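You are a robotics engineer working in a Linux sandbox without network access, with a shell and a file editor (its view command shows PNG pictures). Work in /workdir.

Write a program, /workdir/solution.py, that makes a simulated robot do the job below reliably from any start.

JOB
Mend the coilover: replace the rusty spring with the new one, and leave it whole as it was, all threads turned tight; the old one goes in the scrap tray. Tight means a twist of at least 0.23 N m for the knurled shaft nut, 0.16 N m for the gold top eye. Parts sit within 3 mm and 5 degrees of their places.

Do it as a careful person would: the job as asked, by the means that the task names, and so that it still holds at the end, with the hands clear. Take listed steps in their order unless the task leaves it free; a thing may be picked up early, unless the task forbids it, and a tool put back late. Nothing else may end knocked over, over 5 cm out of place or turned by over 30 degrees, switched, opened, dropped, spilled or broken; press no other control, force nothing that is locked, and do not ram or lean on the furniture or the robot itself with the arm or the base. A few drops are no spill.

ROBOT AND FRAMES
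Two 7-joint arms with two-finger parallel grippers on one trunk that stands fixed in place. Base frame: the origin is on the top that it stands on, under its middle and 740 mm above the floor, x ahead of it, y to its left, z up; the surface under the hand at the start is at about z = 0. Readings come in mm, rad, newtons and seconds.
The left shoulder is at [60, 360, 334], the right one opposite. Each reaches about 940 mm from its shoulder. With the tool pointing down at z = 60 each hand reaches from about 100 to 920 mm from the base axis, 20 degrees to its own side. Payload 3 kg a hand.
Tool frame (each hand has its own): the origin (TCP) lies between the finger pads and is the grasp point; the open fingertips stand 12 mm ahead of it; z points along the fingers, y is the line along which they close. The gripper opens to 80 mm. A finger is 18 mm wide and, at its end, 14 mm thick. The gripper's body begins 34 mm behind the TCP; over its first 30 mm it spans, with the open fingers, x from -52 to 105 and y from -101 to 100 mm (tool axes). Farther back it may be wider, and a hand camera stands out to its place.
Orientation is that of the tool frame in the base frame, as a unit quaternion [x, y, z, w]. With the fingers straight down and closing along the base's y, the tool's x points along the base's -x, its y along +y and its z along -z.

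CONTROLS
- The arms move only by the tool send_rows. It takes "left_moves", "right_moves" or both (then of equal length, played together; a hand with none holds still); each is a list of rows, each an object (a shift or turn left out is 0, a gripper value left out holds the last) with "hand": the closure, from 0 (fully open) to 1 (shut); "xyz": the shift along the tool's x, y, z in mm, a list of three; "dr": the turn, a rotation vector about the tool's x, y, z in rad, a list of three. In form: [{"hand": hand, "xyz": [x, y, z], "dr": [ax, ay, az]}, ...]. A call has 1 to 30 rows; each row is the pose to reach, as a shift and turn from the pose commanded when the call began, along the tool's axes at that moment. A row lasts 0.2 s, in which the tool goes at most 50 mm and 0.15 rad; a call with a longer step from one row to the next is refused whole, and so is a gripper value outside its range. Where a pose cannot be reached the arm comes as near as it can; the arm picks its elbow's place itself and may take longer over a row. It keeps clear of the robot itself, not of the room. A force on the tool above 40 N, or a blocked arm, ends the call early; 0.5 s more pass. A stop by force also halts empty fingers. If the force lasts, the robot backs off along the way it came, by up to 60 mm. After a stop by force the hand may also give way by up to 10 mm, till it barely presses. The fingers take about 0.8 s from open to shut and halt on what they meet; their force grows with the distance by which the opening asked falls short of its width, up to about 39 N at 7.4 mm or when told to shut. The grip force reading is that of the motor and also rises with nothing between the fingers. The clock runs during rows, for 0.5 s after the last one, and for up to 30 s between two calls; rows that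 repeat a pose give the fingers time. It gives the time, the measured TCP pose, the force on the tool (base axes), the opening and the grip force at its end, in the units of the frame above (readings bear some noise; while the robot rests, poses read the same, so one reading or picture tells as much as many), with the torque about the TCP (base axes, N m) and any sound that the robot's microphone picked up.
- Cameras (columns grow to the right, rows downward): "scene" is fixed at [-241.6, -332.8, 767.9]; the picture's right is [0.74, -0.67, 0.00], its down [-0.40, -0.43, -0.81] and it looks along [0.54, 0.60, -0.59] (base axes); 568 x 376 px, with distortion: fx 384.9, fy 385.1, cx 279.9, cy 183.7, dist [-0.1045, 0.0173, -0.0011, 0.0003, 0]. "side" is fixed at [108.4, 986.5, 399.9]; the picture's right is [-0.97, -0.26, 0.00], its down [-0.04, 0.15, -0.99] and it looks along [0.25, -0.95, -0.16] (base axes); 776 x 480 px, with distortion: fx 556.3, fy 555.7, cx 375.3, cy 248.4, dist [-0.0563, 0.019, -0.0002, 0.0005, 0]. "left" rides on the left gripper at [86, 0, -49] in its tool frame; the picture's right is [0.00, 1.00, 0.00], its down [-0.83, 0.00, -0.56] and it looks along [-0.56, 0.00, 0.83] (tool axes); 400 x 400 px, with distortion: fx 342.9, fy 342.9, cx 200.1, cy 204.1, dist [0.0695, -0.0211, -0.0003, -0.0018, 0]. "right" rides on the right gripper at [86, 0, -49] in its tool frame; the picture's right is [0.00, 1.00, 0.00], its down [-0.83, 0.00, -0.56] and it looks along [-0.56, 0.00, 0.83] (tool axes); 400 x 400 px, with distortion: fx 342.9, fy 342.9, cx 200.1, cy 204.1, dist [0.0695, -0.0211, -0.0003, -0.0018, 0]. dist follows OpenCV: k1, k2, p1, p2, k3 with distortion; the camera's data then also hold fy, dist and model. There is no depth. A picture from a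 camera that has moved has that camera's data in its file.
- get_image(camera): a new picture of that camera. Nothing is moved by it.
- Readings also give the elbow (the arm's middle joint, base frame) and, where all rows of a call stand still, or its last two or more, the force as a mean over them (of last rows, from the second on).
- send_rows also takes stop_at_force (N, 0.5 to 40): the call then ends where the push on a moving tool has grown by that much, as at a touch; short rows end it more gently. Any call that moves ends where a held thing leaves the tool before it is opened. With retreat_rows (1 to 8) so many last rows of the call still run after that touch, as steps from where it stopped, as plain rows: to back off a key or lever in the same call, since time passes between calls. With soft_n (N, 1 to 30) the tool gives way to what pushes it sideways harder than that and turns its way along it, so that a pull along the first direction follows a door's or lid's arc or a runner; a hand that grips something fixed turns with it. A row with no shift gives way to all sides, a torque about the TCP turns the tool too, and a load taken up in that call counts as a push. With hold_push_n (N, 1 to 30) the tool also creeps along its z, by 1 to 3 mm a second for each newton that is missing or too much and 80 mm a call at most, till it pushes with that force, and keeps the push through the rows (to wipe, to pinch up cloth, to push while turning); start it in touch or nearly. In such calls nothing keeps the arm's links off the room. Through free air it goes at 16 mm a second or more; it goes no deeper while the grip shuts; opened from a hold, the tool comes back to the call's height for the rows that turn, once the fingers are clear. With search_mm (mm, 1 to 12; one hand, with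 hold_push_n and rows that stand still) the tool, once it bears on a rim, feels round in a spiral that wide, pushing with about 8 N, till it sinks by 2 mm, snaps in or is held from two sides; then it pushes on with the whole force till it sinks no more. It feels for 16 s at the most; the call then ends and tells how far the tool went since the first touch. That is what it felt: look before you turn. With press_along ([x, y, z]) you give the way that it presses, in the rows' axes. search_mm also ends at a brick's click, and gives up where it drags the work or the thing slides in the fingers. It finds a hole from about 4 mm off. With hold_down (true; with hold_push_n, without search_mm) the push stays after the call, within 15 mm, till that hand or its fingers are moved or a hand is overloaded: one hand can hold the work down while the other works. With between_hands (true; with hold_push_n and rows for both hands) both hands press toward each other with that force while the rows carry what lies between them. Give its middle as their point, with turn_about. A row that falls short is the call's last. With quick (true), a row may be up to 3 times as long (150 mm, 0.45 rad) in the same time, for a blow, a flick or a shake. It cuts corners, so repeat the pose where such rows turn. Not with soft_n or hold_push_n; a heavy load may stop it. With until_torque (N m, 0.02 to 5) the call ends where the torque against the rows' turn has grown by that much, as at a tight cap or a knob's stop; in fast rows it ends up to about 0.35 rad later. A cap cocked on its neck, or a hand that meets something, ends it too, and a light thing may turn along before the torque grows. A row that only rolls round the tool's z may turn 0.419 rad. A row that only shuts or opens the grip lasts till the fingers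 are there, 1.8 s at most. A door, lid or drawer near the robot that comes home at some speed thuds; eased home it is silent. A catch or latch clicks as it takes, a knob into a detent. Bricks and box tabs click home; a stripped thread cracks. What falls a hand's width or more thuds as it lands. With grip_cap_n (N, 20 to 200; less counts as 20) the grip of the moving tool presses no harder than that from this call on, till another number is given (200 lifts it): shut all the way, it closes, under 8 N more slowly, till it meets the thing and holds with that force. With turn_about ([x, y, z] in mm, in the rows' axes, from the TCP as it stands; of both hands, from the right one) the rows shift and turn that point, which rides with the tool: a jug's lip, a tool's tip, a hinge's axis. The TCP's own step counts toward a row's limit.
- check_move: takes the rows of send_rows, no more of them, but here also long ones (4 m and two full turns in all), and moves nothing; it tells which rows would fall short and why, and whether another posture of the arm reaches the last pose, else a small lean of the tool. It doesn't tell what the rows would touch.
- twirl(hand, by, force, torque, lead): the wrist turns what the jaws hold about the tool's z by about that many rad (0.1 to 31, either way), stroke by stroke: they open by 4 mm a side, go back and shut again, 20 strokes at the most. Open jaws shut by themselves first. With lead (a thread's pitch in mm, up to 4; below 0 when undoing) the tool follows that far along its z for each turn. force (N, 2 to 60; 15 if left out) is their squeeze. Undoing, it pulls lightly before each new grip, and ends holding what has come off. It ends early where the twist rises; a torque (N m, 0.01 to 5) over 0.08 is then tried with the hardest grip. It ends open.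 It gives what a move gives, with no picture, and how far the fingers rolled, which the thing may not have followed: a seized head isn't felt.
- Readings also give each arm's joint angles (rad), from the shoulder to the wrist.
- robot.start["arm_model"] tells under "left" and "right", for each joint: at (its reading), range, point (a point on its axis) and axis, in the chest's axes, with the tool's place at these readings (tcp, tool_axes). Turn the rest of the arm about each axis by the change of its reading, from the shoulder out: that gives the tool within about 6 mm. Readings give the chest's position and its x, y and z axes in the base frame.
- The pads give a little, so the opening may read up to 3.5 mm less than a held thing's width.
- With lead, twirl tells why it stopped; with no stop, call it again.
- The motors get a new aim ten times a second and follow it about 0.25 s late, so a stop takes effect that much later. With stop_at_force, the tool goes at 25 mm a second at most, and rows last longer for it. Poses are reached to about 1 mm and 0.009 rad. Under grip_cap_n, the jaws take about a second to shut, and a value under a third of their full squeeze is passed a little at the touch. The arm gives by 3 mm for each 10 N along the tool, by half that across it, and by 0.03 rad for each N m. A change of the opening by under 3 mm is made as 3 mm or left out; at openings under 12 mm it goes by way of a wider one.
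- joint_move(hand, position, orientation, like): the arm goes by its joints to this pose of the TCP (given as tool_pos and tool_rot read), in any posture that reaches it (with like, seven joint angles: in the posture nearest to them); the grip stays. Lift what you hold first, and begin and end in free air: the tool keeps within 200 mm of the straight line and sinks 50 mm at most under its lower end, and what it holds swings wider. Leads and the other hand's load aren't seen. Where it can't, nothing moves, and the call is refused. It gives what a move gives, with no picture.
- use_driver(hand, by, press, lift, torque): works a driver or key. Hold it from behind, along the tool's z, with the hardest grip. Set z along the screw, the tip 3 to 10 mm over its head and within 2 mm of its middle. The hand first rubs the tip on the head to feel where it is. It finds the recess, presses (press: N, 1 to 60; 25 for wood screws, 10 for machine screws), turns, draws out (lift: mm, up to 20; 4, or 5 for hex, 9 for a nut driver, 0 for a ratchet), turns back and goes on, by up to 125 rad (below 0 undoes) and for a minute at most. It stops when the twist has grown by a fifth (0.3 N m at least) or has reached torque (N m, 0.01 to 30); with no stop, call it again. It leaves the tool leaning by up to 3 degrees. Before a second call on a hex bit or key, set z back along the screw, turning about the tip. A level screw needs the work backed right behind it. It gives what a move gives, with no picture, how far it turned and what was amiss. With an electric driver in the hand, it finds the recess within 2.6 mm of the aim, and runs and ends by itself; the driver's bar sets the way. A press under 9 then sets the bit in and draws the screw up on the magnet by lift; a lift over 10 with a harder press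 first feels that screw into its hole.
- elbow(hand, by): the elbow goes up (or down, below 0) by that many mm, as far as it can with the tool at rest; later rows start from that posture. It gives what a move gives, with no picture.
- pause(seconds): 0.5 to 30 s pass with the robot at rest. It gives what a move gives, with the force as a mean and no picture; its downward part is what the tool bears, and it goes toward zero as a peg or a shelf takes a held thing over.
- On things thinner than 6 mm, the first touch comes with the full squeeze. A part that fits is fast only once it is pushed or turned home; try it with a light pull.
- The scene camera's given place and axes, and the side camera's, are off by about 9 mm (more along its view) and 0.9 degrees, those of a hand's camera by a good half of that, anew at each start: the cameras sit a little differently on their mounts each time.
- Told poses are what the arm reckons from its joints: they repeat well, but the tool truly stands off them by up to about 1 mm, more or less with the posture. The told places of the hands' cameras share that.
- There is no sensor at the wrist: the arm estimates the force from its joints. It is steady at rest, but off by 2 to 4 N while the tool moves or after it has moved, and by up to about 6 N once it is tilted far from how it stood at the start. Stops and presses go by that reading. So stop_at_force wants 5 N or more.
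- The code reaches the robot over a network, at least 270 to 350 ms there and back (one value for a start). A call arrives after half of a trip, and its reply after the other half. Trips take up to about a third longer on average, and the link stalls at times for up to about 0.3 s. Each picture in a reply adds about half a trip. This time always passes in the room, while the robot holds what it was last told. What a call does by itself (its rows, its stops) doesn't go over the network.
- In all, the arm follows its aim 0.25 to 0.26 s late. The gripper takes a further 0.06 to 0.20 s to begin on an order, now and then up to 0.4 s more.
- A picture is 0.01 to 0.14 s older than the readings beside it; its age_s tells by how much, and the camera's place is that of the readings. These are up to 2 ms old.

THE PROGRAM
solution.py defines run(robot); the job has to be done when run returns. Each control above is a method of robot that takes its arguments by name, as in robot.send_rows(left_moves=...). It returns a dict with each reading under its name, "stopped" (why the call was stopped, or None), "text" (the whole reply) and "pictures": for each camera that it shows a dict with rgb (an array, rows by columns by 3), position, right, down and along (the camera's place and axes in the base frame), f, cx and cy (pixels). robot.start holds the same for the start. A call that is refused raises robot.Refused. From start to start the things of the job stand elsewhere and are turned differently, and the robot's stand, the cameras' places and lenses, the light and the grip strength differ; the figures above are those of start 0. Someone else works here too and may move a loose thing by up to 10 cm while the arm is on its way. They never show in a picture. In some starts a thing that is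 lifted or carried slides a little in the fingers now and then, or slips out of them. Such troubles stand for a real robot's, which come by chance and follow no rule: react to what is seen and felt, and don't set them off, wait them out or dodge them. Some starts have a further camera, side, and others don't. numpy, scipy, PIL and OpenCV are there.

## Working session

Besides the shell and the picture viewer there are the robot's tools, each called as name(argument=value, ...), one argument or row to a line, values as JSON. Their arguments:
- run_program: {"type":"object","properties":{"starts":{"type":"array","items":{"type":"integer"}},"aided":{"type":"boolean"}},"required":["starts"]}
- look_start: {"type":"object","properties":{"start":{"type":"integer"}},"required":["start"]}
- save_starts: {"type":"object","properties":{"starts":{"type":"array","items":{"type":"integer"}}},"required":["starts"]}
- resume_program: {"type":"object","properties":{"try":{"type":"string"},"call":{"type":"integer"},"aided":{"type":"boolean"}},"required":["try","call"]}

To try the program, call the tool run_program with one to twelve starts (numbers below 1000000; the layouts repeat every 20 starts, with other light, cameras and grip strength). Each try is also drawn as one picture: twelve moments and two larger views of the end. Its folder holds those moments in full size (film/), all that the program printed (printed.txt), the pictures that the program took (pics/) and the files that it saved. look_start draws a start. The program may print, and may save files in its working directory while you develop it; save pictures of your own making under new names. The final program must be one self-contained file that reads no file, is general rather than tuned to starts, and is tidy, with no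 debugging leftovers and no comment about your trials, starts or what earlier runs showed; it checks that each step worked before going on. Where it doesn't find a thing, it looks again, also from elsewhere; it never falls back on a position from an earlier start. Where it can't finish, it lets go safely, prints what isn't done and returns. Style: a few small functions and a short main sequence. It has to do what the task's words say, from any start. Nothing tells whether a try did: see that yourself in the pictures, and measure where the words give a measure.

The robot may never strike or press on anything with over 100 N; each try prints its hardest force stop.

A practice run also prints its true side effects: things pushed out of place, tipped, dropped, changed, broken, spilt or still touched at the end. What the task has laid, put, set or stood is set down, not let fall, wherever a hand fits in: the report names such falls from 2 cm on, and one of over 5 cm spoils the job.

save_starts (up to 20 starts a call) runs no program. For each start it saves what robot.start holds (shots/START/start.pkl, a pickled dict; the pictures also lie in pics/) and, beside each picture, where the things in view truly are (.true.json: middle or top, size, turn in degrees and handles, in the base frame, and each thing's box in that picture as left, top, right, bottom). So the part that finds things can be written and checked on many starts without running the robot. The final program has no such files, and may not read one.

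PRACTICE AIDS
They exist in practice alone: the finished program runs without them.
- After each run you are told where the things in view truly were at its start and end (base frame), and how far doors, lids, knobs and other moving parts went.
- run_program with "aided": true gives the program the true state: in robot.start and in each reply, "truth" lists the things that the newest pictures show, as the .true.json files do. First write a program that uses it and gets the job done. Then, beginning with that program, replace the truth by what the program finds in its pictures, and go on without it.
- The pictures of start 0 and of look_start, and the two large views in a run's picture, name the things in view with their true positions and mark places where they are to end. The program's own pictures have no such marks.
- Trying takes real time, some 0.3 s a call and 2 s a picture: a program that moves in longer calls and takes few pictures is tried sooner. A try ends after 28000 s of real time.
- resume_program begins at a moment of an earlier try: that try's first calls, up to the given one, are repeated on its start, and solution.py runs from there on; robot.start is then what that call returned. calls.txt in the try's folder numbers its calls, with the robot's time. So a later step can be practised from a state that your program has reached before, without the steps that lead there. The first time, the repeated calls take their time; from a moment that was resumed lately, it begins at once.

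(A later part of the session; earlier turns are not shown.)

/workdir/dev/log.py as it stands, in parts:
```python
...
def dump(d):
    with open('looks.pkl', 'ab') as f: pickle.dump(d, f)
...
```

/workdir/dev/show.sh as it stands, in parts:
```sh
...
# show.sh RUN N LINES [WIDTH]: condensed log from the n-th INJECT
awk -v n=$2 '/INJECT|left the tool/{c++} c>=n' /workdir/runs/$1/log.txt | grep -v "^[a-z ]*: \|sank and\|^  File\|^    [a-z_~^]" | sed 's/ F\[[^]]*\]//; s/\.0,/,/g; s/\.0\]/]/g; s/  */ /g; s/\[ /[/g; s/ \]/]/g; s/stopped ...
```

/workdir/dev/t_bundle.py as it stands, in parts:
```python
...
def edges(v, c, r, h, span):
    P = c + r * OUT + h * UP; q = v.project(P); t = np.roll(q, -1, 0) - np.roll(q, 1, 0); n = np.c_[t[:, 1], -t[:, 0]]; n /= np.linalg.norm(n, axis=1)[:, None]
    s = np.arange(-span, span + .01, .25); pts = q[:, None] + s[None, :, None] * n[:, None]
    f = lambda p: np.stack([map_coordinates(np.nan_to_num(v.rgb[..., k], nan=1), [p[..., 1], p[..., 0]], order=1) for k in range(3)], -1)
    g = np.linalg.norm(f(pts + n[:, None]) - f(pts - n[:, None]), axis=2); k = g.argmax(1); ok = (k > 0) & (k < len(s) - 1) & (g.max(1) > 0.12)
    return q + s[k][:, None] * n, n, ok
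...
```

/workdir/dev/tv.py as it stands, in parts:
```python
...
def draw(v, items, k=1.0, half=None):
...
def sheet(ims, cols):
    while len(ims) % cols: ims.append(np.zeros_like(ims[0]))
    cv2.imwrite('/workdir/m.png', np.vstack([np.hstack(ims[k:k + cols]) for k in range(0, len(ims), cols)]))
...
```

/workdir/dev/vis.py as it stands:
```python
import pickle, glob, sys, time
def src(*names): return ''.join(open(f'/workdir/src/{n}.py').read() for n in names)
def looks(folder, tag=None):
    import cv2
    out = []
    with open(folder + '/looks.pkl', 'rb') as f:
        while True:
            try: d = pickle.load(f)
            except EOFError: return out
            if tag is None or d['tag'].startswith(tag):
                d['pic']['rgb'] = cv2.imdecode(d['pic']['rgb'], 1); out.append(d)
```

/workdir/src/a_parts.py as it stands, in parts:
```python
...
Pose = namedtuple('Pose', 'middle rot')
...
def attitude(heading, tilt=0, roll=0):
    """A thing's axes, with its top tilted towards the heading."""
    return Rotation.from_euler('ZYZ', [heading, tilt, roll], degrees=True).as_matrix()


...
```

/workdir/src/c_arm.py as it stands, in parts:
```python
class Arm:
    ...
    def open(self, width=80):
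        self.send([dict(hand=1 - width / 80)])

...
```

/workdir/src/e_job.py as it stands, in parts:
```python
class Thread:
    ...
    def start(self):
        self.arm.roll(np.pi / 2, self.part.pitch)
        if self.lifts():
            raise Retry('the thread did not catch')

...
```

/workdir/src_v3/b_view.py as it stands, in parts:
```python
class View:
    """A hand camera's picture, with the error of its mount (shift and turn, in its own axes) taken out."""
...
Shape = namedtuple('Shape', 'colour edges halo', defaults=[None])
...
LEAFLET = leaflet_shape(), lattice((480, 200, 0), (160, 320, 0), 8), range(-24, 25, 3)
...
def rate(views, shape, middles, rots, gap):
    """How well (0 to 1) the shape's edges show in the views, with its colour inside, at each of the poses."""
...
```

run_program(
  starts=[221,222,223,229,234,235,236,232,233,237,238,239],
  aided=true,
)

```text
start 221: the program ran to its end; ended at 1529 s after 751 calls; force stops 0; side effects: none; picture: runs/040_start221/film.png
truly, at the start (base frame, mm): new spring middle [133.0, 41.0, 13.0], turned -10.0 degrees; red spring coupler middle [268.0, 70.0, 80.0], turned -90.0 degrees; yellow main spring middle [268.0, 70.0, 124.0], turned -90.0 degrees; white spring seat middle [268.0, 70.0, 166.0], turned -90.0 degrees; black top perch middle [268.0, 70.0, 186.0], turned -90.0 degrees; knurled shaft nut middle [268.0, 70.0, 197.0], turned -90.0 degrees; gold top eye middle [268.0, 70.0, 223.0], turned -90.0 degrees; rusty spring middle [268.0, 70.0, 63.0], turned -90.0 degrees; scrap top [289.0, -202.0, 4.0], turned -112.0 degrees; leaflet middle [510.0, 125.0, 133.0], turned -80.0 degrees
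truly, at the end (base frame, mm): new spring middle [268.0, 70.0, 63.0], turned -17.0 degrees; red spring coupler middle [268.0, 70.0, 80.0], turned -91.0 degrees; yellow main spring middle [269.0, 70.0, 124.0], turned -86.0 degrees; white spring seat middle [268.0, 70.0, 166.0], turned -91.0 degrees; black top perch middle [268.0, 70.0, 186.0], turned -92.0 degrees; knurled shaft nut middle [268.0, 70.0, 197.0], turned -98.0 degrees; gold top eye middle [268.0, 70.0, 223.0], turned -92.0 degrees; rusty spring middle [292.0, -197.0, 17.0], turned 131.0 degrees; scrap top [289.0, -202.0, 4.0], turned -112.0 degrees; leaflet middle [510.0, 125.0, 133.0], turned -80.0 degrees
cpu 62 slips 0 BAD 0 FAIL 0 The coilover is mended.

start 222: the program ran to its end; ended at 1528 s after 744 calls; force stops 1, the hardest at 40 N; side effects: none; picture: runs/040_start222/film.png
truly, at the start (base frame, mm): new spring middle [406.0, 276.0, 13.0], turned 46.0 degrees; red spring coupler middle [368.0, -30.0, 80.0], turned -90.0 degrees; yellow main spring middle [368.0, -30.0, 124.0], turned -90.0 degrees; white spring seat middle [368.0, -30.0, 166.0], turned -90.0 degrees; bronze thrust washer middle [368.0, -30.0, 176.0], turned -90.0 degrees; black top perch middle [368.0, -30.0, 186.0], turned -90.0 degrees; knurled shaft nut middle [368.0, -30.0, 197.0], turned -90.0 degrees; gold top eye middle [368.0, -30.0, 223.0], turned -90.0 degrees; rusty spring middle [368.0, -30.0, 63.0], turned -90.0 degrees; scrap top [388.0, -234.0, 4.0], turned -95.0 degrees; leaflet middle [624.0, 108.0, 133.0], turned -85.0 degrees
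truly, at the end (base frame, mm): new spring middle [368.0, -30.0, 63.0], turned 51.0 degrees; red spring coupler middle [369.0, -30.0, 80.0], turned -93.0 degrees; yellow main spring middle [368.0, -29.0, 124.0], turned -90.0 degrees; white spring seat middle [368.0, -30.0, 166.0], turned -91.0 degrees; bronze thrust washer middle [368.0, -30.0, 176.0], turned -92.0 degrees; black top perch middle [368.0, -30.0, 186.0], turned -93.0 degrees; knurled shaft nut middle [368.0, -30.0, 197.0], turned -96.0 degrees; gold top eye middle [368.0, -30.0, 223.0], turned -92.0 degrees; rusty spring middle [384.0, -230.0, 17.0], turned -150.0 degrees; scrap top [388.0, -234.0, 4.0], turned -95.0 degrees; leaflet middle [624.0, 108.0, 133.0], turned -85.0 degrees; scrap tray middle [388.0, -234.0, 14.0], turned -95.0 degrees
cpu 62 slips 0 BAD 0 FAIL 0 The coilover is mended.

start 223: the program ran to its end; ended at 1641 s after 808 calls; force stops 2, the hardest at 227 N; side effects: none; picture: runs/040_start223/film.png
truly, at the start (base frame, mm): new spring middle [220.0, 307.0, 13.0], turned 61.0 degrees; red spring coupler middle [268.0, 170.0, 80.0], turned -90.0 degrees; yellow main spring middle [268.0, 170.0, 124.0], turned -90.0 degrees; white spring seat middle [268.0, 170.0, 166.0], turned -90.0 degrees; bronze thrust washer middle [268.0, 170.0, 176.0], turned -90.0 degrees; black top perch middle [268.0, 170.0, 186.0], turned -90.0 degrees; knurled shaft nut middle [268.0, 170.0, 197.0], turned -90.0 degrees; gold top eye middle [268.0, 170.0, 223.0], turned -90.0 degrees; rusty spring middle [268.0, 170.0, 63.0], turned -90.0 degrees; scrap top [457.0, -21.0, 4.0], turned -118.0 degrees; scrap tray middle [457.0, -21.0, 14.0], turned -118.0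 degrees
truly, at the end (base frame, mm): new spring middle [577.0, -342.0, 25.0], turned 127.0 degrees; red spring coupler middle [401.0, -139.0, 84.0], turned -90.0 degrees; yellow main spring middle [401.0, -139.0, 40.0], turned -89.0 degrees; white spring seat middle [421.0, -338.0, 6.0], turned -90.0 degrees; bronze thrust washer middle [480.0, -239.0, 4.0], turned -90.0 degrees; black top perch middle [562.0, -160.0, 6.0], turned -165.0 degrees; knurled shaft nut middle [300.0, -21.0, 5.0], turned -60.0 degrees; gold top eye middle [201.0, 20.0, 20.0], turned -90.0 degrees; rusty spring middle [461.0, -17.0, 17.0], turned -60.0 degrees; scrap top [457.0, -21.0, 4.0], turned -118.0 degrees; scrap tray middle [457.0, -21.0, 14.0], turned -118.0 degrees
cpu 118 slips 0 BAD 0 FAIL 24 Not done: the new spring did not get to the damper.

start 229: the program ran to its end; ended at 1524 s after 742 calls; force stops 0; side effects: none; picture: runs/040_start229/film.png
truly, at the start (base frame, mm): new spring middle [228.0, 49.0, 13.0], turned -161.0 degrees; red spring coupler middle [318.0, 70.0, 80.0], turned -90.0 degrees; yellow main spring middle [318.0, 70.0, 124.0], turned -90.0 degrees; white spring seat middle [318.0, 70.0, 166.0], turned -90.0 degrees; bronze thrust washer middle [318.0, 70.0, 176.0], turned -90.0 degrees; black top perch middle [318.0, 70.0, 186.0], turned -90.0 degrees; knurled shaft nut middle [318.0, 70.0, 197.0], turned -90.0 degrees; gold top eye middle [318.0, 70.0, 223.0], turned -90.0 degrees; rusty spring middle [318.0, 70.0, 63.0], turned -90.0 degrees; scrap top [349.0, -222.0, 4.0], turned -51.0 degrees; leaflet middle [544.0, 363.0, 133.0], turned -83.0 degrees
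truly, at the end (base frame, mm): new spring middle [318.0, 70.0, 63.0], turned -88.0 degrees; red spring coupler middle [318.0, 70.0, 80.0], turned -90.0 degrees; yellow main spring middle [319.0, 71.0, 124.0], turned -90.0 degrees; white spring seat middle [318.0, 70.0, 166.0], turned -92.0 degrees; bronze thrust washer middle [318.0, 70.0, 176.0], turned -92.0 degrees; black top perch middle [318.0, 70.0, 186.0], turned -92.0 degrees; knurled shaft nut middle [318.0, 70.0, 197.0], turned -96.0 degrees; gold top eye middle [318.0, 70.0, 223.0], turned -91.0 degrees; rusty spring middle [353.0, -218.0, 17.0], turned 75.0 degrees; scrap top [349.0, -222.0, 4.0], turned -51.0 degrees
cpu 58 slips 0 BAD 0 FAIL 0 The coilover is mended.

start 234: the program ran to its end; ended at 732 s after 386 calls; force stops 0; side effects: none; picture: runs/040_start234/film.png
truly, at the start (base frame, mm): new spring middle [195.0, 153.0, 13.0], turned 146.0 degrees; red spring coupler middle [268.0, 20.0, 80.0], turned -90.0 degrees; yellow main spring middle [268.0, 20.0, 124.0], turned -90.0 degrees; white spring seat middle [268.0, 20.0, 166.0], turned -90.0 degrees; bronze thrust washer middle [268.0, 20.0, 176.0], turned -90.0 degrees; black top perch middle [268.0, 20.0, 186.0], turned -90.0 degrees; knurled shaft nut middle [268.0, 20.0, 197.0], turned -90.0 degrees; gold top eye middle [268.0, 20.0, 223.0], turned -90.0 degrees; rusty spring middle [268.0, 20.0, 63.0], turned -90.0 degrees; scrap top [443.0, -282.0, 4.0], turned -106.0 degrees; leaflet middle [492.0, 84.0, 133.0], turned -78.0 degrees
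truly, at the end (base frame, mm): new spring middle [195.0, 153.0, 13.0], turned 146.0 degrees; red spring coupler middle [268.0, 20.0, 80.0], turned -90.0 degrees; yellow main spring middle [268.0, 20.0, 124.0], turned -90.0 degrees; white spring seat middle [361.0, -62.0, 6.0], turned 180.0 degrees; bronze thrust washer middle [301.0, 300.0, 4.0], turned -180.0 degrees; black top perch middle [161.0, 20.0, 6.0], turned 165.0 degrees; knurled shaft nut middle [241.0, 261.0, 5.0], turned -59.0 degrees; gold top eye middle [321.0, -140.0, 20.0], turned -90.0 degrees; rusty spring middle [268.0, 20.0, 63.0], turned -90.0 degrees; scrap top [443.0, -282.0, 4.0], turned -106.0 degrees
cpu 41 slips 0 BAD 0 FAIL 36 Not done: the yellow main spring did not get to the tower.

start 235: the program ran to its end; ended at 951 s after 524 calls; force stops 0; side effects: pressed on wallx- with the arm or base; picture: runs/040_start235/film.png
truly, at the start (base frame, mm): new spring middle [211.0, 135.0, 13.0], turned -122.0 degrees; red spring coupler middle [318.0, 70.0, 80.0], turned -90.0 degrees; yellow main spring middle [318.0, 70.0, 124.0], turned -90.0 degrees; white spring seat middle [318.0, 70.0, 166.0], turned -90.0 degrees; bronze thrust washer middle [318.0, 70.0, 176.0], turned -90.0 degrees; black top perch middle [318.0, 70.0, 186.0], turned -90.0 degrees; knurled shaft nut middle [318.0, 70.0, 197.0], turned -90.0 degrees; gold top eye middle [318.0, 70.0, 223.0], turned -90.0 degrees; rusty spring middle [318.0, 70.0, 63.0], turned -90.0 degrees; leaflet middle [601.0, 277.0, 133.0], turned -97.0 degrees
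truly, at the end (base frame, mm): new spring middle [211.0, 135.0, 13.0], turned -122.0 degrees; red spring coupler middle [562.0, -79.0, 84.0], turned -60.0 degrees; yellow main spring middle [561.0, -79.0, 40.0], turned -60.0 degrees; white spring seat middle [500.0, -319.0, 6.0], turned -90.0 degrees; bronze thrust washer middle [559.0, -219.0, 4.0], turned -90.0 degrees; black top perch middle [278.0, 261.0, 6.0], turned -90.0 degrees; knurled shaft nut middle [279.0, -101.0, 5.0], turned -90.0 degrees; gold top eye middle [180.0, 21.0, 20.0], turned -75.0 degrees; rusty spring middle [318.0, 70.0, 63.0], turned -90.0 degrees; scrap top [407.0, -167.0, 4.0], turned -123.0 degrees; scrap tray middle [407.0, -167.0, 14.0], turned -123.0 degrees
cpu 42 slips 0 BAD 0 FAIL 35 Not done: the red spring coupler did not get to the tower.

start 236: the program ran to its end; ended at 1092 s after 666 calls; force stops 2, the hardest at 62 N; side effects: none; picture: runs/040_start236/film.png
truly, at the start (base frame, mm): new spring middle [69.0, 170.0, 13.0], turned 131.0 degrees; red spring coupler middle [218.0, 70.0, 80.0], turned -90.0 degrees; yellow main spring middle [218.0, 70.0, 124.0], turned -90.0 degrees; white spring seat middle [218.0, 70.0, 166.0], turned -90.0 degrees; bronze thrust washer middle [218.0, 70.0, 176.0], turned -90.0 degrees; black top perch middle [218.0, 70.0, 186.0], turned -90.0 degrees; knurled shaft nut middle [218.0, 70.0, 197.0], turned -90.0 degrees; gold top eye middle [218.0, 70.0, 223.0], turned -90.0 degrees; rusty spring middle [218.0, 70.0, 63.0], turned -90.0 degrees; scrap top [261.0, -142.0, 4.0], turned -67.0 degrees; leaflet middle [504.0, 257.0, 133.0], turned -96.0 degrees
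truly, at the end (base frame, mm): new spring middle [501.0, -360.0, 13.0], turned -5.0 degrees; red spring coupler middle [419.0, -19.0, 84.0], turned -60.0 degrees; yellow main spring middle [420.0, -19.0, 40.0], turned -60.0 degrees; white spring seat middle [520.0, -259.0, 6.0], turned 180.0 degrees; bronze thrust washer middle [319.0, 299.0, 4.0], turned -60.0 degrees; black top perch middle [400.0, -278.0, 6.0], turned -90.0 degrees; knurled shaft nut middle [520.0, -100.0, 5.0], turned -165.0 degrees; gold top eye middle [440.0, -179.0, 20.0], turned -90.0 degrees; rusty spring middle [267.0, -139.0, 17.0], turned 179.0 degrees; scrap top [261.0, -142.0, 4.0], turned -67.0 degrees
cpu 60 slips 0 BAD 0 FAIL 46 Not done: the red spring coupler did not get to the tower.

start 232: the program ran to its end; ended at 636 s after 334 calls; force stops 1, the hardest at 40 N; side effects: none; picture: runs/040_start232/film.png
truly, at the start (base frame, mm): new spring middle [246.0, 149.0, 13.0], turned 56.0 degrees; red spring coupler middle [318.0, 20.0, 80.0], turned -90.0 degrees; yellow main spring middle [318.0, 20.0, 124.0], turned -90.0 degrees; white spring seat middle [318.0, 20.0, 166.0], turned -90.0 degrees; bronze thrust washer middle [318.0, 20.0, 176.0], turned -90.0 degrees; black top perch middle [318.0, 20.0, 186.0], turned -90.0 degrees; knurled shaft nut middle [318.0, 20.0, 197.0], turned -90.0 degrees; gold top eye middle [318.0, 20.0, 223.0], turned -90.0 degrees; rusty spring middle [318.0, 20.0, 63.0], turned -90.0 degrees; scrap top [283.0, -164.0, 4.0], turned -90.0 degrees; leaflet middle [546.0, 268.0, 133.0], turned -92.0 degrees
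truly, at the end (base frame, mm): new spring middle [246.0, 149.0, 13.0], turned 56.0 degrees; red spring coupler middle [318.0, 20.0, 80.0], turned -90.0 degrees; yellow main spring middle [617.0, -97.0, 26.0], turned 120.0 degrees; white spring seat middle [442.0, -260.0, 6.0], turned -90.0 degrees; bronze thrust washer middle [549.0, -138.0, 4.0], turned -157.0 degrees; black top perch middle [321.0, 241.0, 6.0], turned -91.0 degrees; knurled shaft nut middle [441.0, -142.0, 5.0], turned -90.0 degrees; gold top eye middle [183.0, 20.0, 20.0], turned -60.0 degrees; rusty spring middle [318.0, 20.0, 63.0], turned -90.0 degrees
CRASH V(4.12.0) /io/opencv/modules/imgproc/src/imgwarp.cpp:1713: error: (-215:Assertion failed) dst.cols < SHRT_MAX && dst.rows < SHRT_MAX && src.cols < SHRT_MAX && src.rows < SHRT_MAX in function 'remap'


cpu 24 slips 1 BAD 1 FAIL 0 cv2.error: OpenCV(4.12.0) /io/opencv/modules/imgproc/src/imgwarp.cpp:1713: error: (-215:Assertion fa

start 233: the program ran to its end; ended at 474 s after 260 calls; force stops 0; side effects: none; picture: runs/040_start233/film.png
truly, at the start (base frame, mm): new spring middle [343.0, 136.0, 13.0], turned -154.0 degrees; red spring coupler middle [368.0, 20.0, 80.0], turned -90.0 degrees; yellow main spring middle [368.0, 20.0, 124.0], turned -90.0 degrees; white spring seat middle [368.0, 20.0, 166.0], turned -90.0 degrees; black top perch middle [368.0, 20.0, 186.0], turned -90.0 degrees; knurled shaft nut middle [368.0, 20.0, 197.0], turned -90.0 degrees; gold top eye middle [368.0, 20.0, 223.0], turned -90.0 degrees; rusty spring middle [368.0, 20.0, 63.0], turned -90.0 degrees; scrap top [393.0, -186.0, 4.0], turned -90.0 degrees; leaflet middle [581.0, 182.0, 133.0], turned -88.0 degrees
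truly, at the end (base frame, mm): new spring middle [343.0, 136.0, 13.0], turned -154.0 degrees; red spring coupler middle [368.0, 20.0, 80.0], turned -90.0 degrees; yellow main spring middle [368.0, 20.0, 124.0], turned -90.0 degrees; white spring seat middle [368.0, 20.0, 166.0], turned -90.0 degrees; bronze thrust washer middle [368.0, 20.0, 176.0], turned -90.0 degrees; black top perch middle [421.0, 217.0, 6.0], turned -89.0 degrees; knurled shaft nut middle [260.0, -80.0, 5.0], turned -135.0 degrees; gold top eye middle [241.0, 179.0, 20.0], turned -90.0 degrees; rusty spring middle [368.0, 20.0, 63.0], turned -90.0 degrees; scrap top [393.0, -186.0, 4.0], turned -90.0 degrees
CRASH V(4.12.0) /io/opencv/modules/imgproc/src/imgwarp.cpp:1713: error: (-215:Assertion failed) dst.cols < SHRT_MAX && dst.rows < SHRT_MAX && src.cols < SHRT_MAX && src.rows < SHRT_MAX in function 'remap'


cpu 17 slips 0 BAD 1 FAIL 0 cv2.error: OpenCV(4.12.0) /io/opencv/modules/imgproc/src/imgwarp.cpp:1713: error: (-215:Assertion fa

start 237: the program ran to its end; ended at 1551 s after 765 calls; force stops 0; side effects: none; picture: runs/040_start237/film.png
truly, at the start (base frame, mm): new spring middle [330.0, 176.0, 13.0], turned -46.0 degrees; red spring coupler middle [368.0, 70.0, 80.0], turned -90.0 degrees; yellow main spring middle [368.0, 70.0, 124.0], turned -90.0 degrees; white spring seat middle [368.0, 70.0, 166.0], turned -90.0 degrees; bronze thrust washer middle [368.0, 70.0, 176.0], turned -90.0 degrees; black top perch middle [368.0, 70.0, 186.0], turned -90.0 degrees; knurled shaft nut middle [368.0, 70.0, 197.0], turned -90.0 degrees; gold top eye middle [368.0, 70.0, 223.0], turned -90.0 degrees; rusty spring middle [368.0, 70.0, 63.0], turned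 -90.0 degrees; scrap top [449.0, -212.0, 4.0], turned -72.0 degrees; leaflet middle [533.0, 245.0, 133.0], turned -83.0 degrees
truly, at the end (base frame, mm): new spring middle [368.0, 70.0, 63.0], turned -47.0 degrees; red spring coupler middle [368.0, 70.0, 80.0], turned -93.0 degrees; yellow main spring middle [368.0, 70.0, 124.0], turned -90.0 degrees; white spring seat middle [368.0, 70.0, 166.0], turned -92.0 degrees; bronze thrust washer middle [368.0, 70.0, 176.0], turned -63.0 degrees; black top perch middle [368.0, 70.0, 186.0], turned -94.0 degrees; knurled shaft nut middle [368.0, 70.0, 197.0], turned -97.0 degrees; gold top eye middle [368.0, 70.0, 223.0], turned -93.0 degrees; rusty spring middle [453.0, -211.0, 17.0], turned -135.0 degrees; scrap top [449.0, -212.0, 4.0], turned -72.0 degrees; leaflet middle [533.0, 245.0, 133.0], turned -83.0 degrees
cpu 64 slips 0 BAD 2 FAIL 0 The coilover is mended.

start 238: the program ran to its end; ended at 1486 s after 757 calls; force stops 0; side effects: none; picture: runs/040_start238/film.png
truly, at the start (base frame, mm): new spring middle [410.0, 192.0, 13.0], turned 36.0 degrees; red spring coupler middle [368.0, 70.0, 80.0], turned -90.0 degrees; yellow main spring middle [368.0, 70.0, 124.0], turned -90.0 degrees; white spring seat middle [368.0, 70.0, 166.0], turned -90.0 degrees; bronze thrust washer middle [368.0, 70.0, 176.0], turned -90.0 degrees; black top perch middle [368.0, 70.0, 186.0], turned -90.0 degrees; knurled shaft nut middle [368.0, 70.0, 197.0], turned -90.0 degrees; gold top eye middle [368.0, 70.0, 223.0], turned -90.0 degrees; rusty spring middle [368.0, 70.0, 63.0], turned -90.0 degrees; scrap top [485.0, -212.0, 4.0], turned -107.0 degrees
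truly, at the end (base frame, mm): new spring middle [367.0, 70.0, 63.0], turned 36.0 degrees; red spring coupler middle [368.0, 70.0, 80.0], turned -95.0 degrees; yellow main spring middle [368.0, 71.0, 124.0], turned -86.0 degrees; white spring seat middle [368.0, 70.0, 166.0], turned 44.0 degrees; bronze thrust washer middle [368.0, 71.0, 176.0], turned -92.0 degrees; black top perch middle [368.0, 71.0, 186.0], turned -93.0 degrees; knurled shaft nut middle [368.0, 70.0, 197.0], turned -97.0 degrees; gold top eye middle [368.0, 70.0, 223.0], turned -91.0 degrees; rusty spring middle [491.0, -209.0, 17.0], turned -45.0 degrees; leaflet middle [642.0, 110.0, 133.0], turned -99.0 degrees
cpu 63 slips 0 BAD 0 FAIL 0 The coilover is mended.

start 239: the program ran to its end; ended at 1598 s after 799 calls; force stops 0; side effects: none; picture: runs/040_start239/film.png
truly, at the start (base frame, mm): new spring middle [260.0, 193.0, 13.0], turned -89.0 degrees; red spring coupler middle [268.0, 70.0, 80.0], turned -90.0 degrees; yellow main spring middle [268.0, 70.0, 124.0], turned -90.0 degrees; white spring seat middle [268.0, 70.0, 166.0], turned -90.0 degrees; bronze thrust washer middle [268.0, 70.0, 176.0], turned -90.0 degrees; black top perch middle [268.0, 70.0, 186.0], turned -90.0 degrees; knurled shaft nut middle [268.0, 70.0, 197.0], turned -90.0 degrees; gold top eye middle [268.0, 70.0, 223.0], turned -90.0 degrees; rusty spring middle [268.0, 70.0, 63.0], turned -90.0 degrees; scrap top [213.0, -181.0, 4.0], turned -69.0 degrees; leaflet middle [527.0, 361.0, 133.0], turned -102.0 degrees
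truly, at the end (base frame, mm): new spring middle [268.0, 70.0, 63.0], turned -135.0 degrees; red spring coupler middle [268.0, 70.0, 80.0], turned -84.0 degrees; yellow main spring middle [268.0, 71.0, 124.0], turned -82.0 degrees; white spring seat middle [268.0, 70.0, 166.0], turned -77.0 degrees; bronze thrust washer middle [268.0, 70.0, 176.0], turned -111.0 degrees; black top perch middle [268.0, 69.0, 186.0], turned -100.0 degrees; knurled shaft nut middle [268.0, 70.0, 197.0], turned -112.0 degrees; gold top eye middle [268.0, 70.0, 223.0], turned -90.0 degrees; rusty spring middle [219.0, -175.0, 17.0], turned 105.0 degrees; scrap top [213.0, -181.0, 4.0], turned -69.0 degrees
cpu 61 slips 0 BAD 6 FAIL 0 The coilover is mended.
```

```bash
cd /workdir; c() { grep -v "sank and\|^  File\|^    [a-z_~^]" | sed 's/ F\[[^]]*\]//; s/\.0,/,/g; s/\.0\]/]/g; s/  */ /g; s/\[ /[/g; s/ \]/]/g; s/stopped in row//' | cut -c1-${1:-190}; }; echo "== 223"; head -1 runs/040_start223/log.txt | c 250; awk '/look new/{f=1} f' runs/040_start223/log.txt | c | head -50
```

```text
== 223
survey t50 [267.8 170.8] err [-0.2 0.8] tray [2.7 4.1] new [2.3 0.5] leaf [6.2 3.1] tower [400 -140] 90/72 cam [-1.5 -3.3 2.7] [-0.6 -0.2 0.1]
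look new t818 r270/0 0.64 [219.2 308.1 13.] tilt 0 err [-0.8 1.1 0.] tt 0 
 plan new damper () r330/0 > [401.3 -138.5 88.] 270/0
 pick RAISED the fingers did not get it squarely t832 r330/0 [218.7 309.9 19.9] w0.0 [([260, 377, 13], 62, 0)]
new spring: the fingers did not get it squarely
look new t846 r30/0 0.66 [259.9 379.2 13.] tilt 0 err [-1.1 0.2 0.] tt 0 
look new t869 r345/0 0.68 [260.3 379.4 13.] tilt 0 err [-0.7 0.4 0.] tt 0 
look coupler t882 r90/72 0.67 [400.6 -138.3 84.] tilt 0 err [-0.4 0.7 0.] tt 0 
 FAIL [260.3 379.4 101.] 225/0 at t892 r225/0 [260. 379.5 299.4] w79.8 [1.3 0.8 -0. 0.9 0. 1.4 0.5] None
new spring: the arm did not get there
look new t907 r270/0 0.68 [260.5 379.7 13.] tilt 0 err [-0.5 0.7 0.] tt 0 
look coupler t918 r90/72 0.67 [401. -138.4 84.] tilt 0 err [-0. 0.6 0.] tt 0 
look new t935 r270/0 0.61 [260.7 379.5 13.] tilt 0 err [-0.3 0.5 0.] tt 0 
 plan new damper () l180/35 > [560 -320 0] 0/35
 pick t972 l180/35 [262. 379.1 20.2] w51.0 [([261, 379, 13], 62, 0)]
 put t985 l0/35 [560.3 -320.9 20.] w51.0 [([562, -321, 13], -118, 0)]
 JOINT True [436.5 755.7 496.8] 207/-2 from 40/39 stopped (left hand): the force on the tool passed its limit at 227 N (the readin
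 JOINT False [560. -320. 360.] 315/0 from 153/-2 
 JOINT False [538.8 7.1 442.] 180/0 from 153/-2 
 FAIL [560. -320. 360.] 315/0 at t959 r153/-2 [436.8 -756. 496.9] w79.8 [0.8 -0.5 -1.3 1.7 -0.4 1.5 -0.] None
new spring: the arm did not get there
look new t1012 r225/0 0.72 [560.9 -320.4 13.] tilt 0 err [-1.1 0.6 0.] tt 0 
look coupler t1023 r90/72 0.68 [400.7 -138.3 84.] tilt 0 err [-0.3 0.7 0.] tt 0 
 JOINT False [560.9 -320.4 360.] 210/0 from 90/72 
 JOINT False [538.8 7.1 442.] 180/0 from 90/72 
 FAIL [560.9 -320.4 360.] 210/0 at t1027 r90/72 [401.1 -194.7 360.4] w79.8 [0.4 -0.6 -0.4 2.8 1.2 1.2 1.] None
new spring: the arm did not get there
 JOINT False [552. -287.2 360.] 285/35 from 90/72 
 JOINT False [538.8 7.1 442.] 180/0 from 90/72 
 FAIL [552. -287.2 360.] 285/35 at t1030 r90/72 [401. -194.3 419.8] w79.8 [0.4 -0.7 -0.4 2.7 1.1 1.2 1.1] None
new spring: the arm did not get there
look new t1049 r120/0 0.65 [561.2 -320.7 13.] tilt 0 err [-0.8 0.3 0.] tt 0 
look coupler t1062 r90/72 0.68 [401. -138.3 84.] tilt 0 err [0. 0.7 0.] tt 0 
 JOINT False [561.2 -320.7 360.] 180/0 from 90/71 
 JOINT False [538.8 7.1 442.] 180/0 from 90/71 
 FAIL [561.2 -320.7 360.] 180/0 at t1065 r90/71 [401.2 -195.9 360.3] w79.8 [0.4 -0.6 -0.4 2.8 1.2 1.2 1.] None
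new spring: the arm did not get there
 JOINT False [517.5 -295.5 360.] 150/0 from 345/35 
 JOINT False [538.8 7.1 442.] 180/0 from 345/35 
 FAIL [517.5 -295.5 360.] 150/0 at t1080 r345/35 [527.9 -312.6 360.5] w79.8 [0.1 -0.5 0. 2.7 -0.5 0.4 -2.4] None
new spring: the arm did not get there
 JOINT False [562.4 -321.1 360.] 345/20 from 345/35 
 JOINT False [538.8 7.1 442.] 180/0 from 345/35 
 FAIL [562.4 -321.1 360.] 345/20 at t1084 r345/35 [527.7 -312.6 420.8] w79.8 [0.2 -0.5 -0. 2.6 -0.4 0.6 -2.4] None
new spring: the arm did not get there
look new t1100 r225/0 0.71 [561.3 -320.2 13.] tilt 0 err [-0.7 0.8 0.] tt 0 
look coupler t1111 r90/72 0.68 [400.9 -138.3 84.] tilt 0 err [-0.1 0.7 0.] tt 0 
look new t1139 r210/0 0.69 [561.4 -320.2 13.] tilt 0 err [-0.6 0.8 0.] tt 0 
 plan new damper () r15/20 > [400.9 -138.3 88.] 270/20
 JOINT False [561.4 -320.2 360.] 15/20 from 210/0 
 JOINT False [538.8 7.1 442.] 180/0 from 210/0 
```

```bash
cd /workdir && c() { grep -v "sank and\|^  File\|^    [a-z_~^]" | sed 's/ F\[[^]]*\]//; s/\.0,/,/g; s/\.0\]/]/g; s/  */ /g; s/\[ /[/g; s/ \]/]/g; s/stopped in row//' | cut -c1-${1:-190}; }; for s in 234 235 236; do echo "== $s"; head -1 runs/040_start$s/log.txt | c 250; grep -B5 -A7 -m1 "FAIL" runs/040_start$s/log.txt | c 260; done
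```

```text
== 234
survey t54 [268.5 21.7] err [0.5 1.7] tray [4. 6.7] new [4.8 4.2] leaf [8.1 4.7] tower [540 -380] 60/72 cam [-1.8 -3.5 -1.7] [-0.9 -0.1 0.3]
look seat t585 r0/0 0.64 [268.2 21.4 166.] tilt 0 err [0.2 1.4 0.] tt 0 
 plan seat table () r270/0 > [360 -60 0] 180/0
 pick t612 r270/0 [267.4 20. 242.2] w52.8 [([268, 19, 231], -90, 0)]
 put t621 r180/0 [361.3 -61.3 17.6] w52.8 [([361, -62, 6], 180, 0)]
look seat t640 r45/0 0.80 [361.2 -60.1 6.] tilt 0 err [0.2 1.9 -0.] tt 0 
 FAIL [268.5 -35.3 197.5] 90/72 at t640 r45/0 [395.9 -24.6 161.7] w75.9 [1.6 0.1 -0.8 2.5 0.2 0.6 -3.3] None
yellow main spring: the arm did not get there
 FAIL [268.5 -35.3 267.5] 90/72 at t645 r45/0 [395.5 -24.5 222.5] w80.1 [1.6 -0.1 -0.8 2.4 -0.1 0.8 -3.1] None
yellow main spring: the arm did not get there
 FAIL [268.5 -35.3 197.5] 90/72 at t647 r45/0 [394.9 -24.4 282.1] w80.1 [1.6 -0.2 -0.8 2.4 -0.2 0.9 -3.] None
yellow main spring: the arm did not get there
 FAIL [268.5 -35.3 267.5] 90/72 at t650 r45/0 [395.2 -25. 342.6] w80.1 [1.6 -0.3 -0.8 2.3 -0.2 1.1 -2.9] None
yellow main spring: the arm did not get there
== 235
survey t56 [318.3 70.5] err [0.3 0.5] tray [3.9 0.1] new [4.6 -0.2] leaf [26.6 -10.8] tower [560 -80] 120/72 cam [-1. -4.8 -5.6] [-0.8 0.5 0.3]
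look coupler t672 r90/72 0.48 [317.9 70.5 80.] tilt 0 err [-0.1 0.5 0.] tt 0 
 plan coupler tower () r90/72 > [561.1 -80.2 76.] 120/72
 pick t689 r90/72 [318.5 66.4 237.8] w55.0 [([318, 70, 233], -90, 0)]
 put t698 r120/72 [563.9 -82.9 88.6] w55.0 [([562, -79, 84], -60, 0)]
 STOP t704 [588.1 -129. 179.7]  3 (right hand): the arm was blocked (hand on something outside); the commanded pose is now the []
 FAIL [589.6 -129.6 195.5] 120/72 at t704 r120/72 [588.1 -129. 179.7] w78.0 [0.4 0.7 -0.3 1.8 1.2 1.7 0.6] None
red spring coupler: the arm did not get there
 STOP t711 [577.2 -129. 307.7]  4 (right hand): the arm was blocked; the commanded pose is now the measured one []
 FAIL [589.6 -129.6 195.5] 120/72 at t711 r120/72 [577.2 -129. 307.7] w78.0 [0.4 0.4 -0.4 1.8 1.1 1.8 0.8] None
red spring coupler: the arm did not get there
 STOP t717 [589.8 -129. 211.6]  6 (right hand): the arm was blocked; the commanded pose is now the measured one []
 FAIL [589.6 -129.6 125.5] 120/72 at t717 r120/72 [589.8 -129. 211.6] w78.0 [0.4 0.6 -0.3 1.8 1.2 1.8 0.6] None
red spring coupler: the arm did not get there
== 236
survey t50 [217.3 70.6] err [-0.7 0.6] tray [4.9 3.9] new [5.9 1.5] leaf [5.6 3.1] tower [420 -20] 120/72 cam [0.6 -2.4 7.3] [-1.6 0.3 0.1]
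 put t739 r240/20 [267.1 -139.2 23.] w51.6 [([267, -139, 17], 179, 0)]
look rusty t755 r330/0 0.39 [266.2 -138.8 17.] tilt 0 err [-0.8 0.2 0.] tt 0 
look new t783 r345/0 0.60 [68.7 170.7 13.] tilt 0 err [-0.3 0.7 0.] tt 0 
 plan new damper () l120/50 > [400 -380 0] 0/50
 pick t812 l120/50 [69.1 172.3 20.4] w50.8 [([70, 170, 13], 131, 0)]
 FAIL [400. -380. 50.] 0/50 at t822 l0/50 [399.8 -379.7 210.3] w50.8 [1.4 0.9 -0.2 1.1 -0.8 1. -1.4] None
 put RAISED the arm did not get there t822 l0/50 [399.8 -379.7 210.3] w50.8 [([397, -379, 202], 11, 0)]
 put t834 l120/50 [68.4 170.3 20.5] w50.8 [([69, 168, 13], 130, 0)]
new spring: the arm did not get there
look new t858 r345/0 0.61 [68.6 168.8 13.] tilt 0 err [-0.4 0.8 0.] tt 0 
look coupler t870 r120/72 0.70 [418.3 -17.8 84.] tilt 0 err [-0.7 1.2 0.] tt 0 
look new t887 r345/0 0.61 [68.4 168.9 13.] tilt 0 err [-0.6 0.9 0.] tt 0 
 plan new damper () l120/50 > [500 -360 0] 345/50
```

```bash
cd /workdir && cat dev/t_wall.py dev/t_ortho2.py | head -60; for d in runs/040_* runs/039_* runs/036_* runs/034_*; do head -1 $d/log.txt | sed 's/.*leaf/leaf/; s/cam.*//' | tr '\n' ' '; echo ${d#runs/}; done; python3 -c "
import pickle,numpy as np
s=pickle.load(open('shots/14/start.pkl','rb')); np.set_printoptions(precision=2,suppress=True)
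for k,v in s['arm_model']['right'].items(): print(k,np.array(v).tolist())"
```

```text
from tv import *
ims = []
for i in (16, 8, 0, 19):
    r = pickle.load(open(f'/workdir/shots/{i}/start.pkl', 'rb')); v = View(r['pictures']['side' if 'side' in r['pictures'] else 'scene'], np.zeros(6)); v = View(r['pictures']['scene'], np.zeros(6))
    v.rgb = v.picture['rgb'].astype(np.float32); T = layout(i)
    P = np.stack(np.meshgrid(np.arange(400, 900, 2.), np.arange(600, -300, -2.), [0]), -1)[:, :, 0]
    im = np.nan_to_num(v.sample(P))[..., ::-1]; im = np.clip(im * 115 / np.median(v.picture['rgb']), 0, 255).astype(np.uint8).copy()
    for k in range(400, 900, 100): cv2.line(im, ((k - 400) // 2, 0), ((k - 400) // 2, 700), (255, 0, 0), 1)
    ims.append(im); print(i, T.get('leaflet', {}).get('centre'))
sheet(ims, 4)
from t_bad import *
# rectified pictures of the plate at the height of the bolt heads
ims = []
for clock, part, W, g, B, t, a in cases('../runs/036_start202'):
    if any(abs(clock - x) < 1.5 for x in (1372, 1454)):
        v = W[1]
        for z in (8, 14):
            P = np.stack(np.meshgrid(np.arange(-60, 60, .3), np.arange(100, -100, -.3), [z]), -1)[:, :, 0] + B.axis
            v.rgb = v.picture['rgb'].astype(np.float32); im = np.nan_to_num(v.sample(P))[..., ::-1]; im = np.clip(im * 115 / np.median(v.picture['rgb']), 0, 255).astype(np.uint8).copy()
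            for k in range(-60, 61, 20): cv2.line(im, (int((k + 60) / .3), 0), (int((k + 60) / .3), 700), (255, 0, 0), 1)
            for k in range(-100, 101, 20): cv2.line(im, (0, int((100 - k) / .3)), (400, int((100 - k) / .3)), (255, 0, 0), 1)
            ims.append(im)
        print(v.origin - B.axis)
sheet(ims, 4)
leaf [9.3 4.9] tower [ 440 -160] 120/72  040_start221
leaf [ 2.  -1.9] tower [220 100] 90/72  040_start222
leaf [6.2 3.1] tower [ 400 -140] 90/72  040_start223
leaf [8.4 0.4] tower [460  60] 90/72  040_start229
leaf [ 8.8 -0.9] tower [480 -20] 90/72  040_start232
leaf [13.   0.9] tower [200  60] 105/72  040_start233
leaf [8.1 4.7] tower [ 540 -380] 60/72  040_start234
leaf [ 26.6 -10.8] tower [560 -80] 120/72  040_start235
leaf [5.6 3.1] tower [420 -20] 120/72  040_start236
leaf [15.2  2.7] tower [220 100] 90/72  040_start237
leaf [10.6  0.7] tower [220 100] 90/72  040_start238
leaf [ 7.5 -1.2] tower [420  60] 90/72  040_start239
leaf [ 5.5 -1.4] tower [180  80] 105/72  039_start202
leaf [13.8 -6. ] tower [180 160] 90/72  039_start206
leaf [22.7  3.1] tower [180 120] 90/72  039_start208
leaf [10.5  1.7] tower [220 120] 90/72  039_start211
leaf [23.7  3. ] tower [200  60] 105/72  039_start213
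Not done: there is no room to stand the main spring. 039_start214
leaf [ 6.2 -3.7] tower [ 520 -180] 120/72  036_start202
leaf [20.1  0.1] tower [180 160] 90/72  036_start206
leaf [22.4  5.7] tower [180 120] 90/72  036_start208
leaf [10.5  4.1] tower [220 120] 90/72  036_start211
leaf [26.   4.7] tower [200  60] 105/72  036_start213
leaf [ 3.3 -0.8] tower [ 540 -380] 75/72  036_start214
leaf [ 7.6 -4.7] tower [520  60] 90/72  034_start204
leaf [10.5  1.9] tower [220 120] 90/72  034_start205
leaf [8.8 1.3] tower [220 220] 90/72  034_start207
leaf [9.2 0.4] tower [460  60] 90/72  034_start209
leaf [4.4 2.7] tower [420  60] 90/72  034_start210
leaf [19.5  6.3] tower [420 -20] 120/72  034_start216
at [0.17349, -0.13614, 0.08762, 1.98915, 0.01344, 1.28735, 0.25813]
range [[-2.86234, 2.86234], [-1.72788, 1.72788], [-2.86234, 2.86234], [0.10472, 3.03687], [-2.86234, 2.86234], [-0.57596, 3.12414], [-3.64774, 2.07694]]
point [[60.0, -360.0, 0.0], [60.0, -360.0, 0.0], [17.8, -367.4, 313.1], [96.7, -346.2, 324.3], [475.4, -245.7, 296.4], [475.4, -245.7, 296.4], [560.6, -223.3, 189.5]]
axis [[0.0, 0.0, 1.0], [-0.1726, 0.985, 0.0], [-0.1337, -0.0234, 0.9908], [-0.2574, 0.9662, -0.0119], [0.9288, 0.244, -0.2789], [-0.2538, 0.9673, 0.001], [0.0006, 0.0012, -1.0]]
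slides [False, False, False, False, False, False, False]
tcp [560.6, -223.1, 89.5]
tool_axes [[-1.0, 0.0016, -0.0006], [0.0016, 1.0, 0.0012], [0.0006, 0.0012, -1.0]]
```

```bash
cd /workdir/dev && sed -n 1,25p t_bad.py; cat > t_w2.py <<'EOF'
from tv import *
def recs(run):
    with open(run + '/looks.pkl', 'rb') as f:
        while True:
            try: d = pickle.load(f)
            except EOFError: return
            d['pic'] = dict(d['pic'], rgb=cv2.imdecode(d['pic']['rgb'], 1)); yield d
if __name__ == '__main__':
    ims = []
    for r in sys.argv[1:]:
        R = [d for d in islice(recs('../runs/' + r), 16)]
        b = next(d['bench'] for d in R if d['bench']); O = [d for d in R if d['tag'] == 'survey'][-3:]
        for d in O[1:]:
            v = View(d['pic'], d['err']); ims.append(draw(v, [(LEAFLET[0], Pose(*b['leaflet']))]))
    sheet(ims, 4)
EOF
python3 t_w2.py 040_start235 039_start213 034_start216 040_start234
```

```text
from t_plan import *
np.set_printoptions(precision=1)
def rebuild(l, i):
    B, R, L = bench(i); s = l['bench']
    B.axis, B.side_axis, B.tower, B.tray, B.leaflet = s['axis'], s['side_axis'], s['tower'], Pose(*s['tray']), Pose(*s['leaflet'])
    B.tower_side, B.side_room = s.get('tower_side'), s.get('side_room')
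    B.poses = {PARTS[n]: Pose(*q) for n, q in s['poses'].items()}
    return B
def cases(run):
    Ls = looks(run, 'look'); i = int(run.split('start')[1]) % 20; k = 0
    while k + 1 < len(Ls):
        a, b = Ls[k:k + 2]
        if a['tag'] != b['tag'] or not np.allclose(a['guess'][0][0], b['guess'][0][0]): k += 1; continue
        k += 2; B = rebuild(a, i); part = PARTS[a['tag'][5:]]; g = Pose(*a['guess'][0])
        if np.allclose(g.middle, B.poses[part].middle): g = B.poses[part]
        yield b['clock'], part, [View(l['pic'], l['err']) for l in (a, b)], g, B, a['truth'].get(part.name) or b['truth'].get(part.name), a
if __name__ == '__main__':
    ims = []
    for clock, part, W, g, B, t, a in cases(sys.argv[1]):
        if any(abs(clock - float(x)) < 1.5 for x in sys.argv[2:]):
            f = locate(W, part, g, B); sh = shape_of(part)
            tf = t and refine(W, sh, Pose(np.array(t['centre'], float), attitude(t['yaw']) if t['tilt'] < 5 else f.pose.rot), (1, 1, 0), (0, 0, 3))
            print(int(clock), part.name, 'guess', g.middle, round(tilt_of(g.rot[:, 2])), 'fit %.2f' % f.score, f.pose.middle, round(tilt_of(f.pose.rot[:, 2])), 'true', t and (t['centre'], t['yaw'], t['tilt'], round(tf.score, 2)))
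            ims += [draw(v, [(sh, f.pose)], 1.5 + k * .5, 150) for k, v in enumerate(W)]
    sheet(ims, 4)
```

View /workdir/m.png

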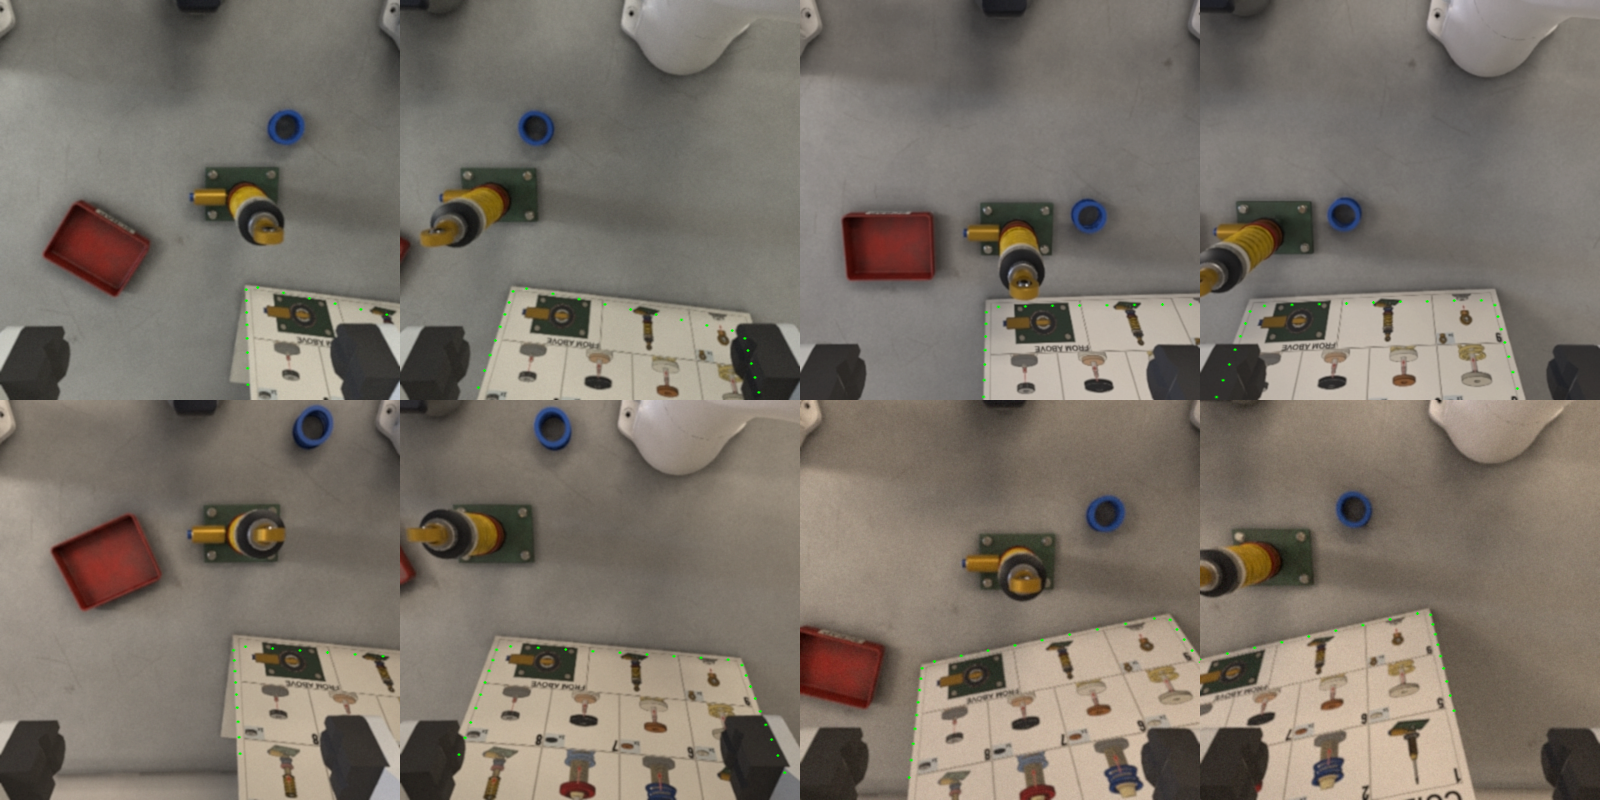

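```bash
cd /workdir/dev && cat > t_w3.py <<'EOF'
from t_w2 import *
import os
def load():
    if os.path.exists('/tmp/ov.pkl'): return pickle.load(open('/tmp/ov.pkl', 'rb'))
    out = {}
    for r in sorted(glob.glob('../runs/0[34]*_start*')):
        if not os.path.exists(r + '/looks.pkl') or r[8:11] < '034': continue
        R = [d for d in islice(recs(r), 14)]
        if len(R) < 14 or R[13]['tag'] != 'survey': continue
        T = {}
        for d in R: T.update(d['truth'])
        out[r[8:]] = ([(d['pic'], d['err']) for d in R[11:14]], T)
    pickle.dump(out, open('/tmp/ov.pkl', 'wb')); return out
if __name__ == '__main__':
  for r, (P, T) in load().items():
    if r not in ('040_start235', '039_start213', '034_start216', '040_start234'): continue
    V = [View(*p) for p in P]; t = T['leaflet']; h = attitude(t['yaw'] + 90); c = np.r_[t['centre'][:2], 0]
    print(r, t.get('size'))
    sh = LEAFLET[0]
    for name, e in (('all', sh), ('nohalo', sh._replace(halo=None)), ('front', Shape('paper', sh.edges[9:18])), ('sides', Shape('paper', np.vstack([sh.edges[:9], sh.edges[18:]])))):
        print('  ', name, np.round(100 * rate(V, e, np.array([c - u * h[:, 0] for u in range(104, 62, -3)]), h, 1.05)).astype(int))
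EOF
python3 t_w3.py
```

```text
034_start216 [420.0, 193.0, 265.0]
   all [ 7  9 13 14 16 19 19 19 22 22 15 13  9  6]
   nohalo [ 7  9 13 14 16 19 19 19 22 22 15 13  9  7]
   front [ 1  1  1  1  2  3  2  5 11 16 12 11  8  7]
   sides [13 19 27 30 31 34 38 34 31 27 18 15  9  7]
039_start213 [420.0, 193.0, 265.0]
   all [ 2  2  2  2  3 15 21 15 22 30 33 36 31 31]
   nohalo [ 2  2  2  2  3 15 21 15 22 30 33 36 35 40]
   front [ 1  1  1  1  3 22 29 15 25 31 22 20 22 24]
   sides [ 5  5  5  6  4  5  6 11 13 23 36 32 24 30]
040_start234 [420.0, 193.0, 265.0]
   all [11 15 16 15 16 23 41 37 38 39 35 28 23 21]
   nohalo [11 15 16 15 16 23 41 37 38 39 35 30 27 25]
   front [ 1  1  1  1  2  8 25 19 20 24 19 16 16 14]
   sides [30 44 46 46 42 43 51 51 52 52 50 44 39 36]
040_start235 [420.0, 193.0, 265.0]
   all [15 19 21 25 30 50 57 43 41 44 41 35 31 20]
   nohalo [15 19 21 25 30 50 57 43 41 44 41 35 32 23]
   front [ 1  1  2  1  2 17 26 14 13 20 17 14 12 14]
   sides [41 50 57 66 72 75 73 68 63 64 57 52 46 33]
```

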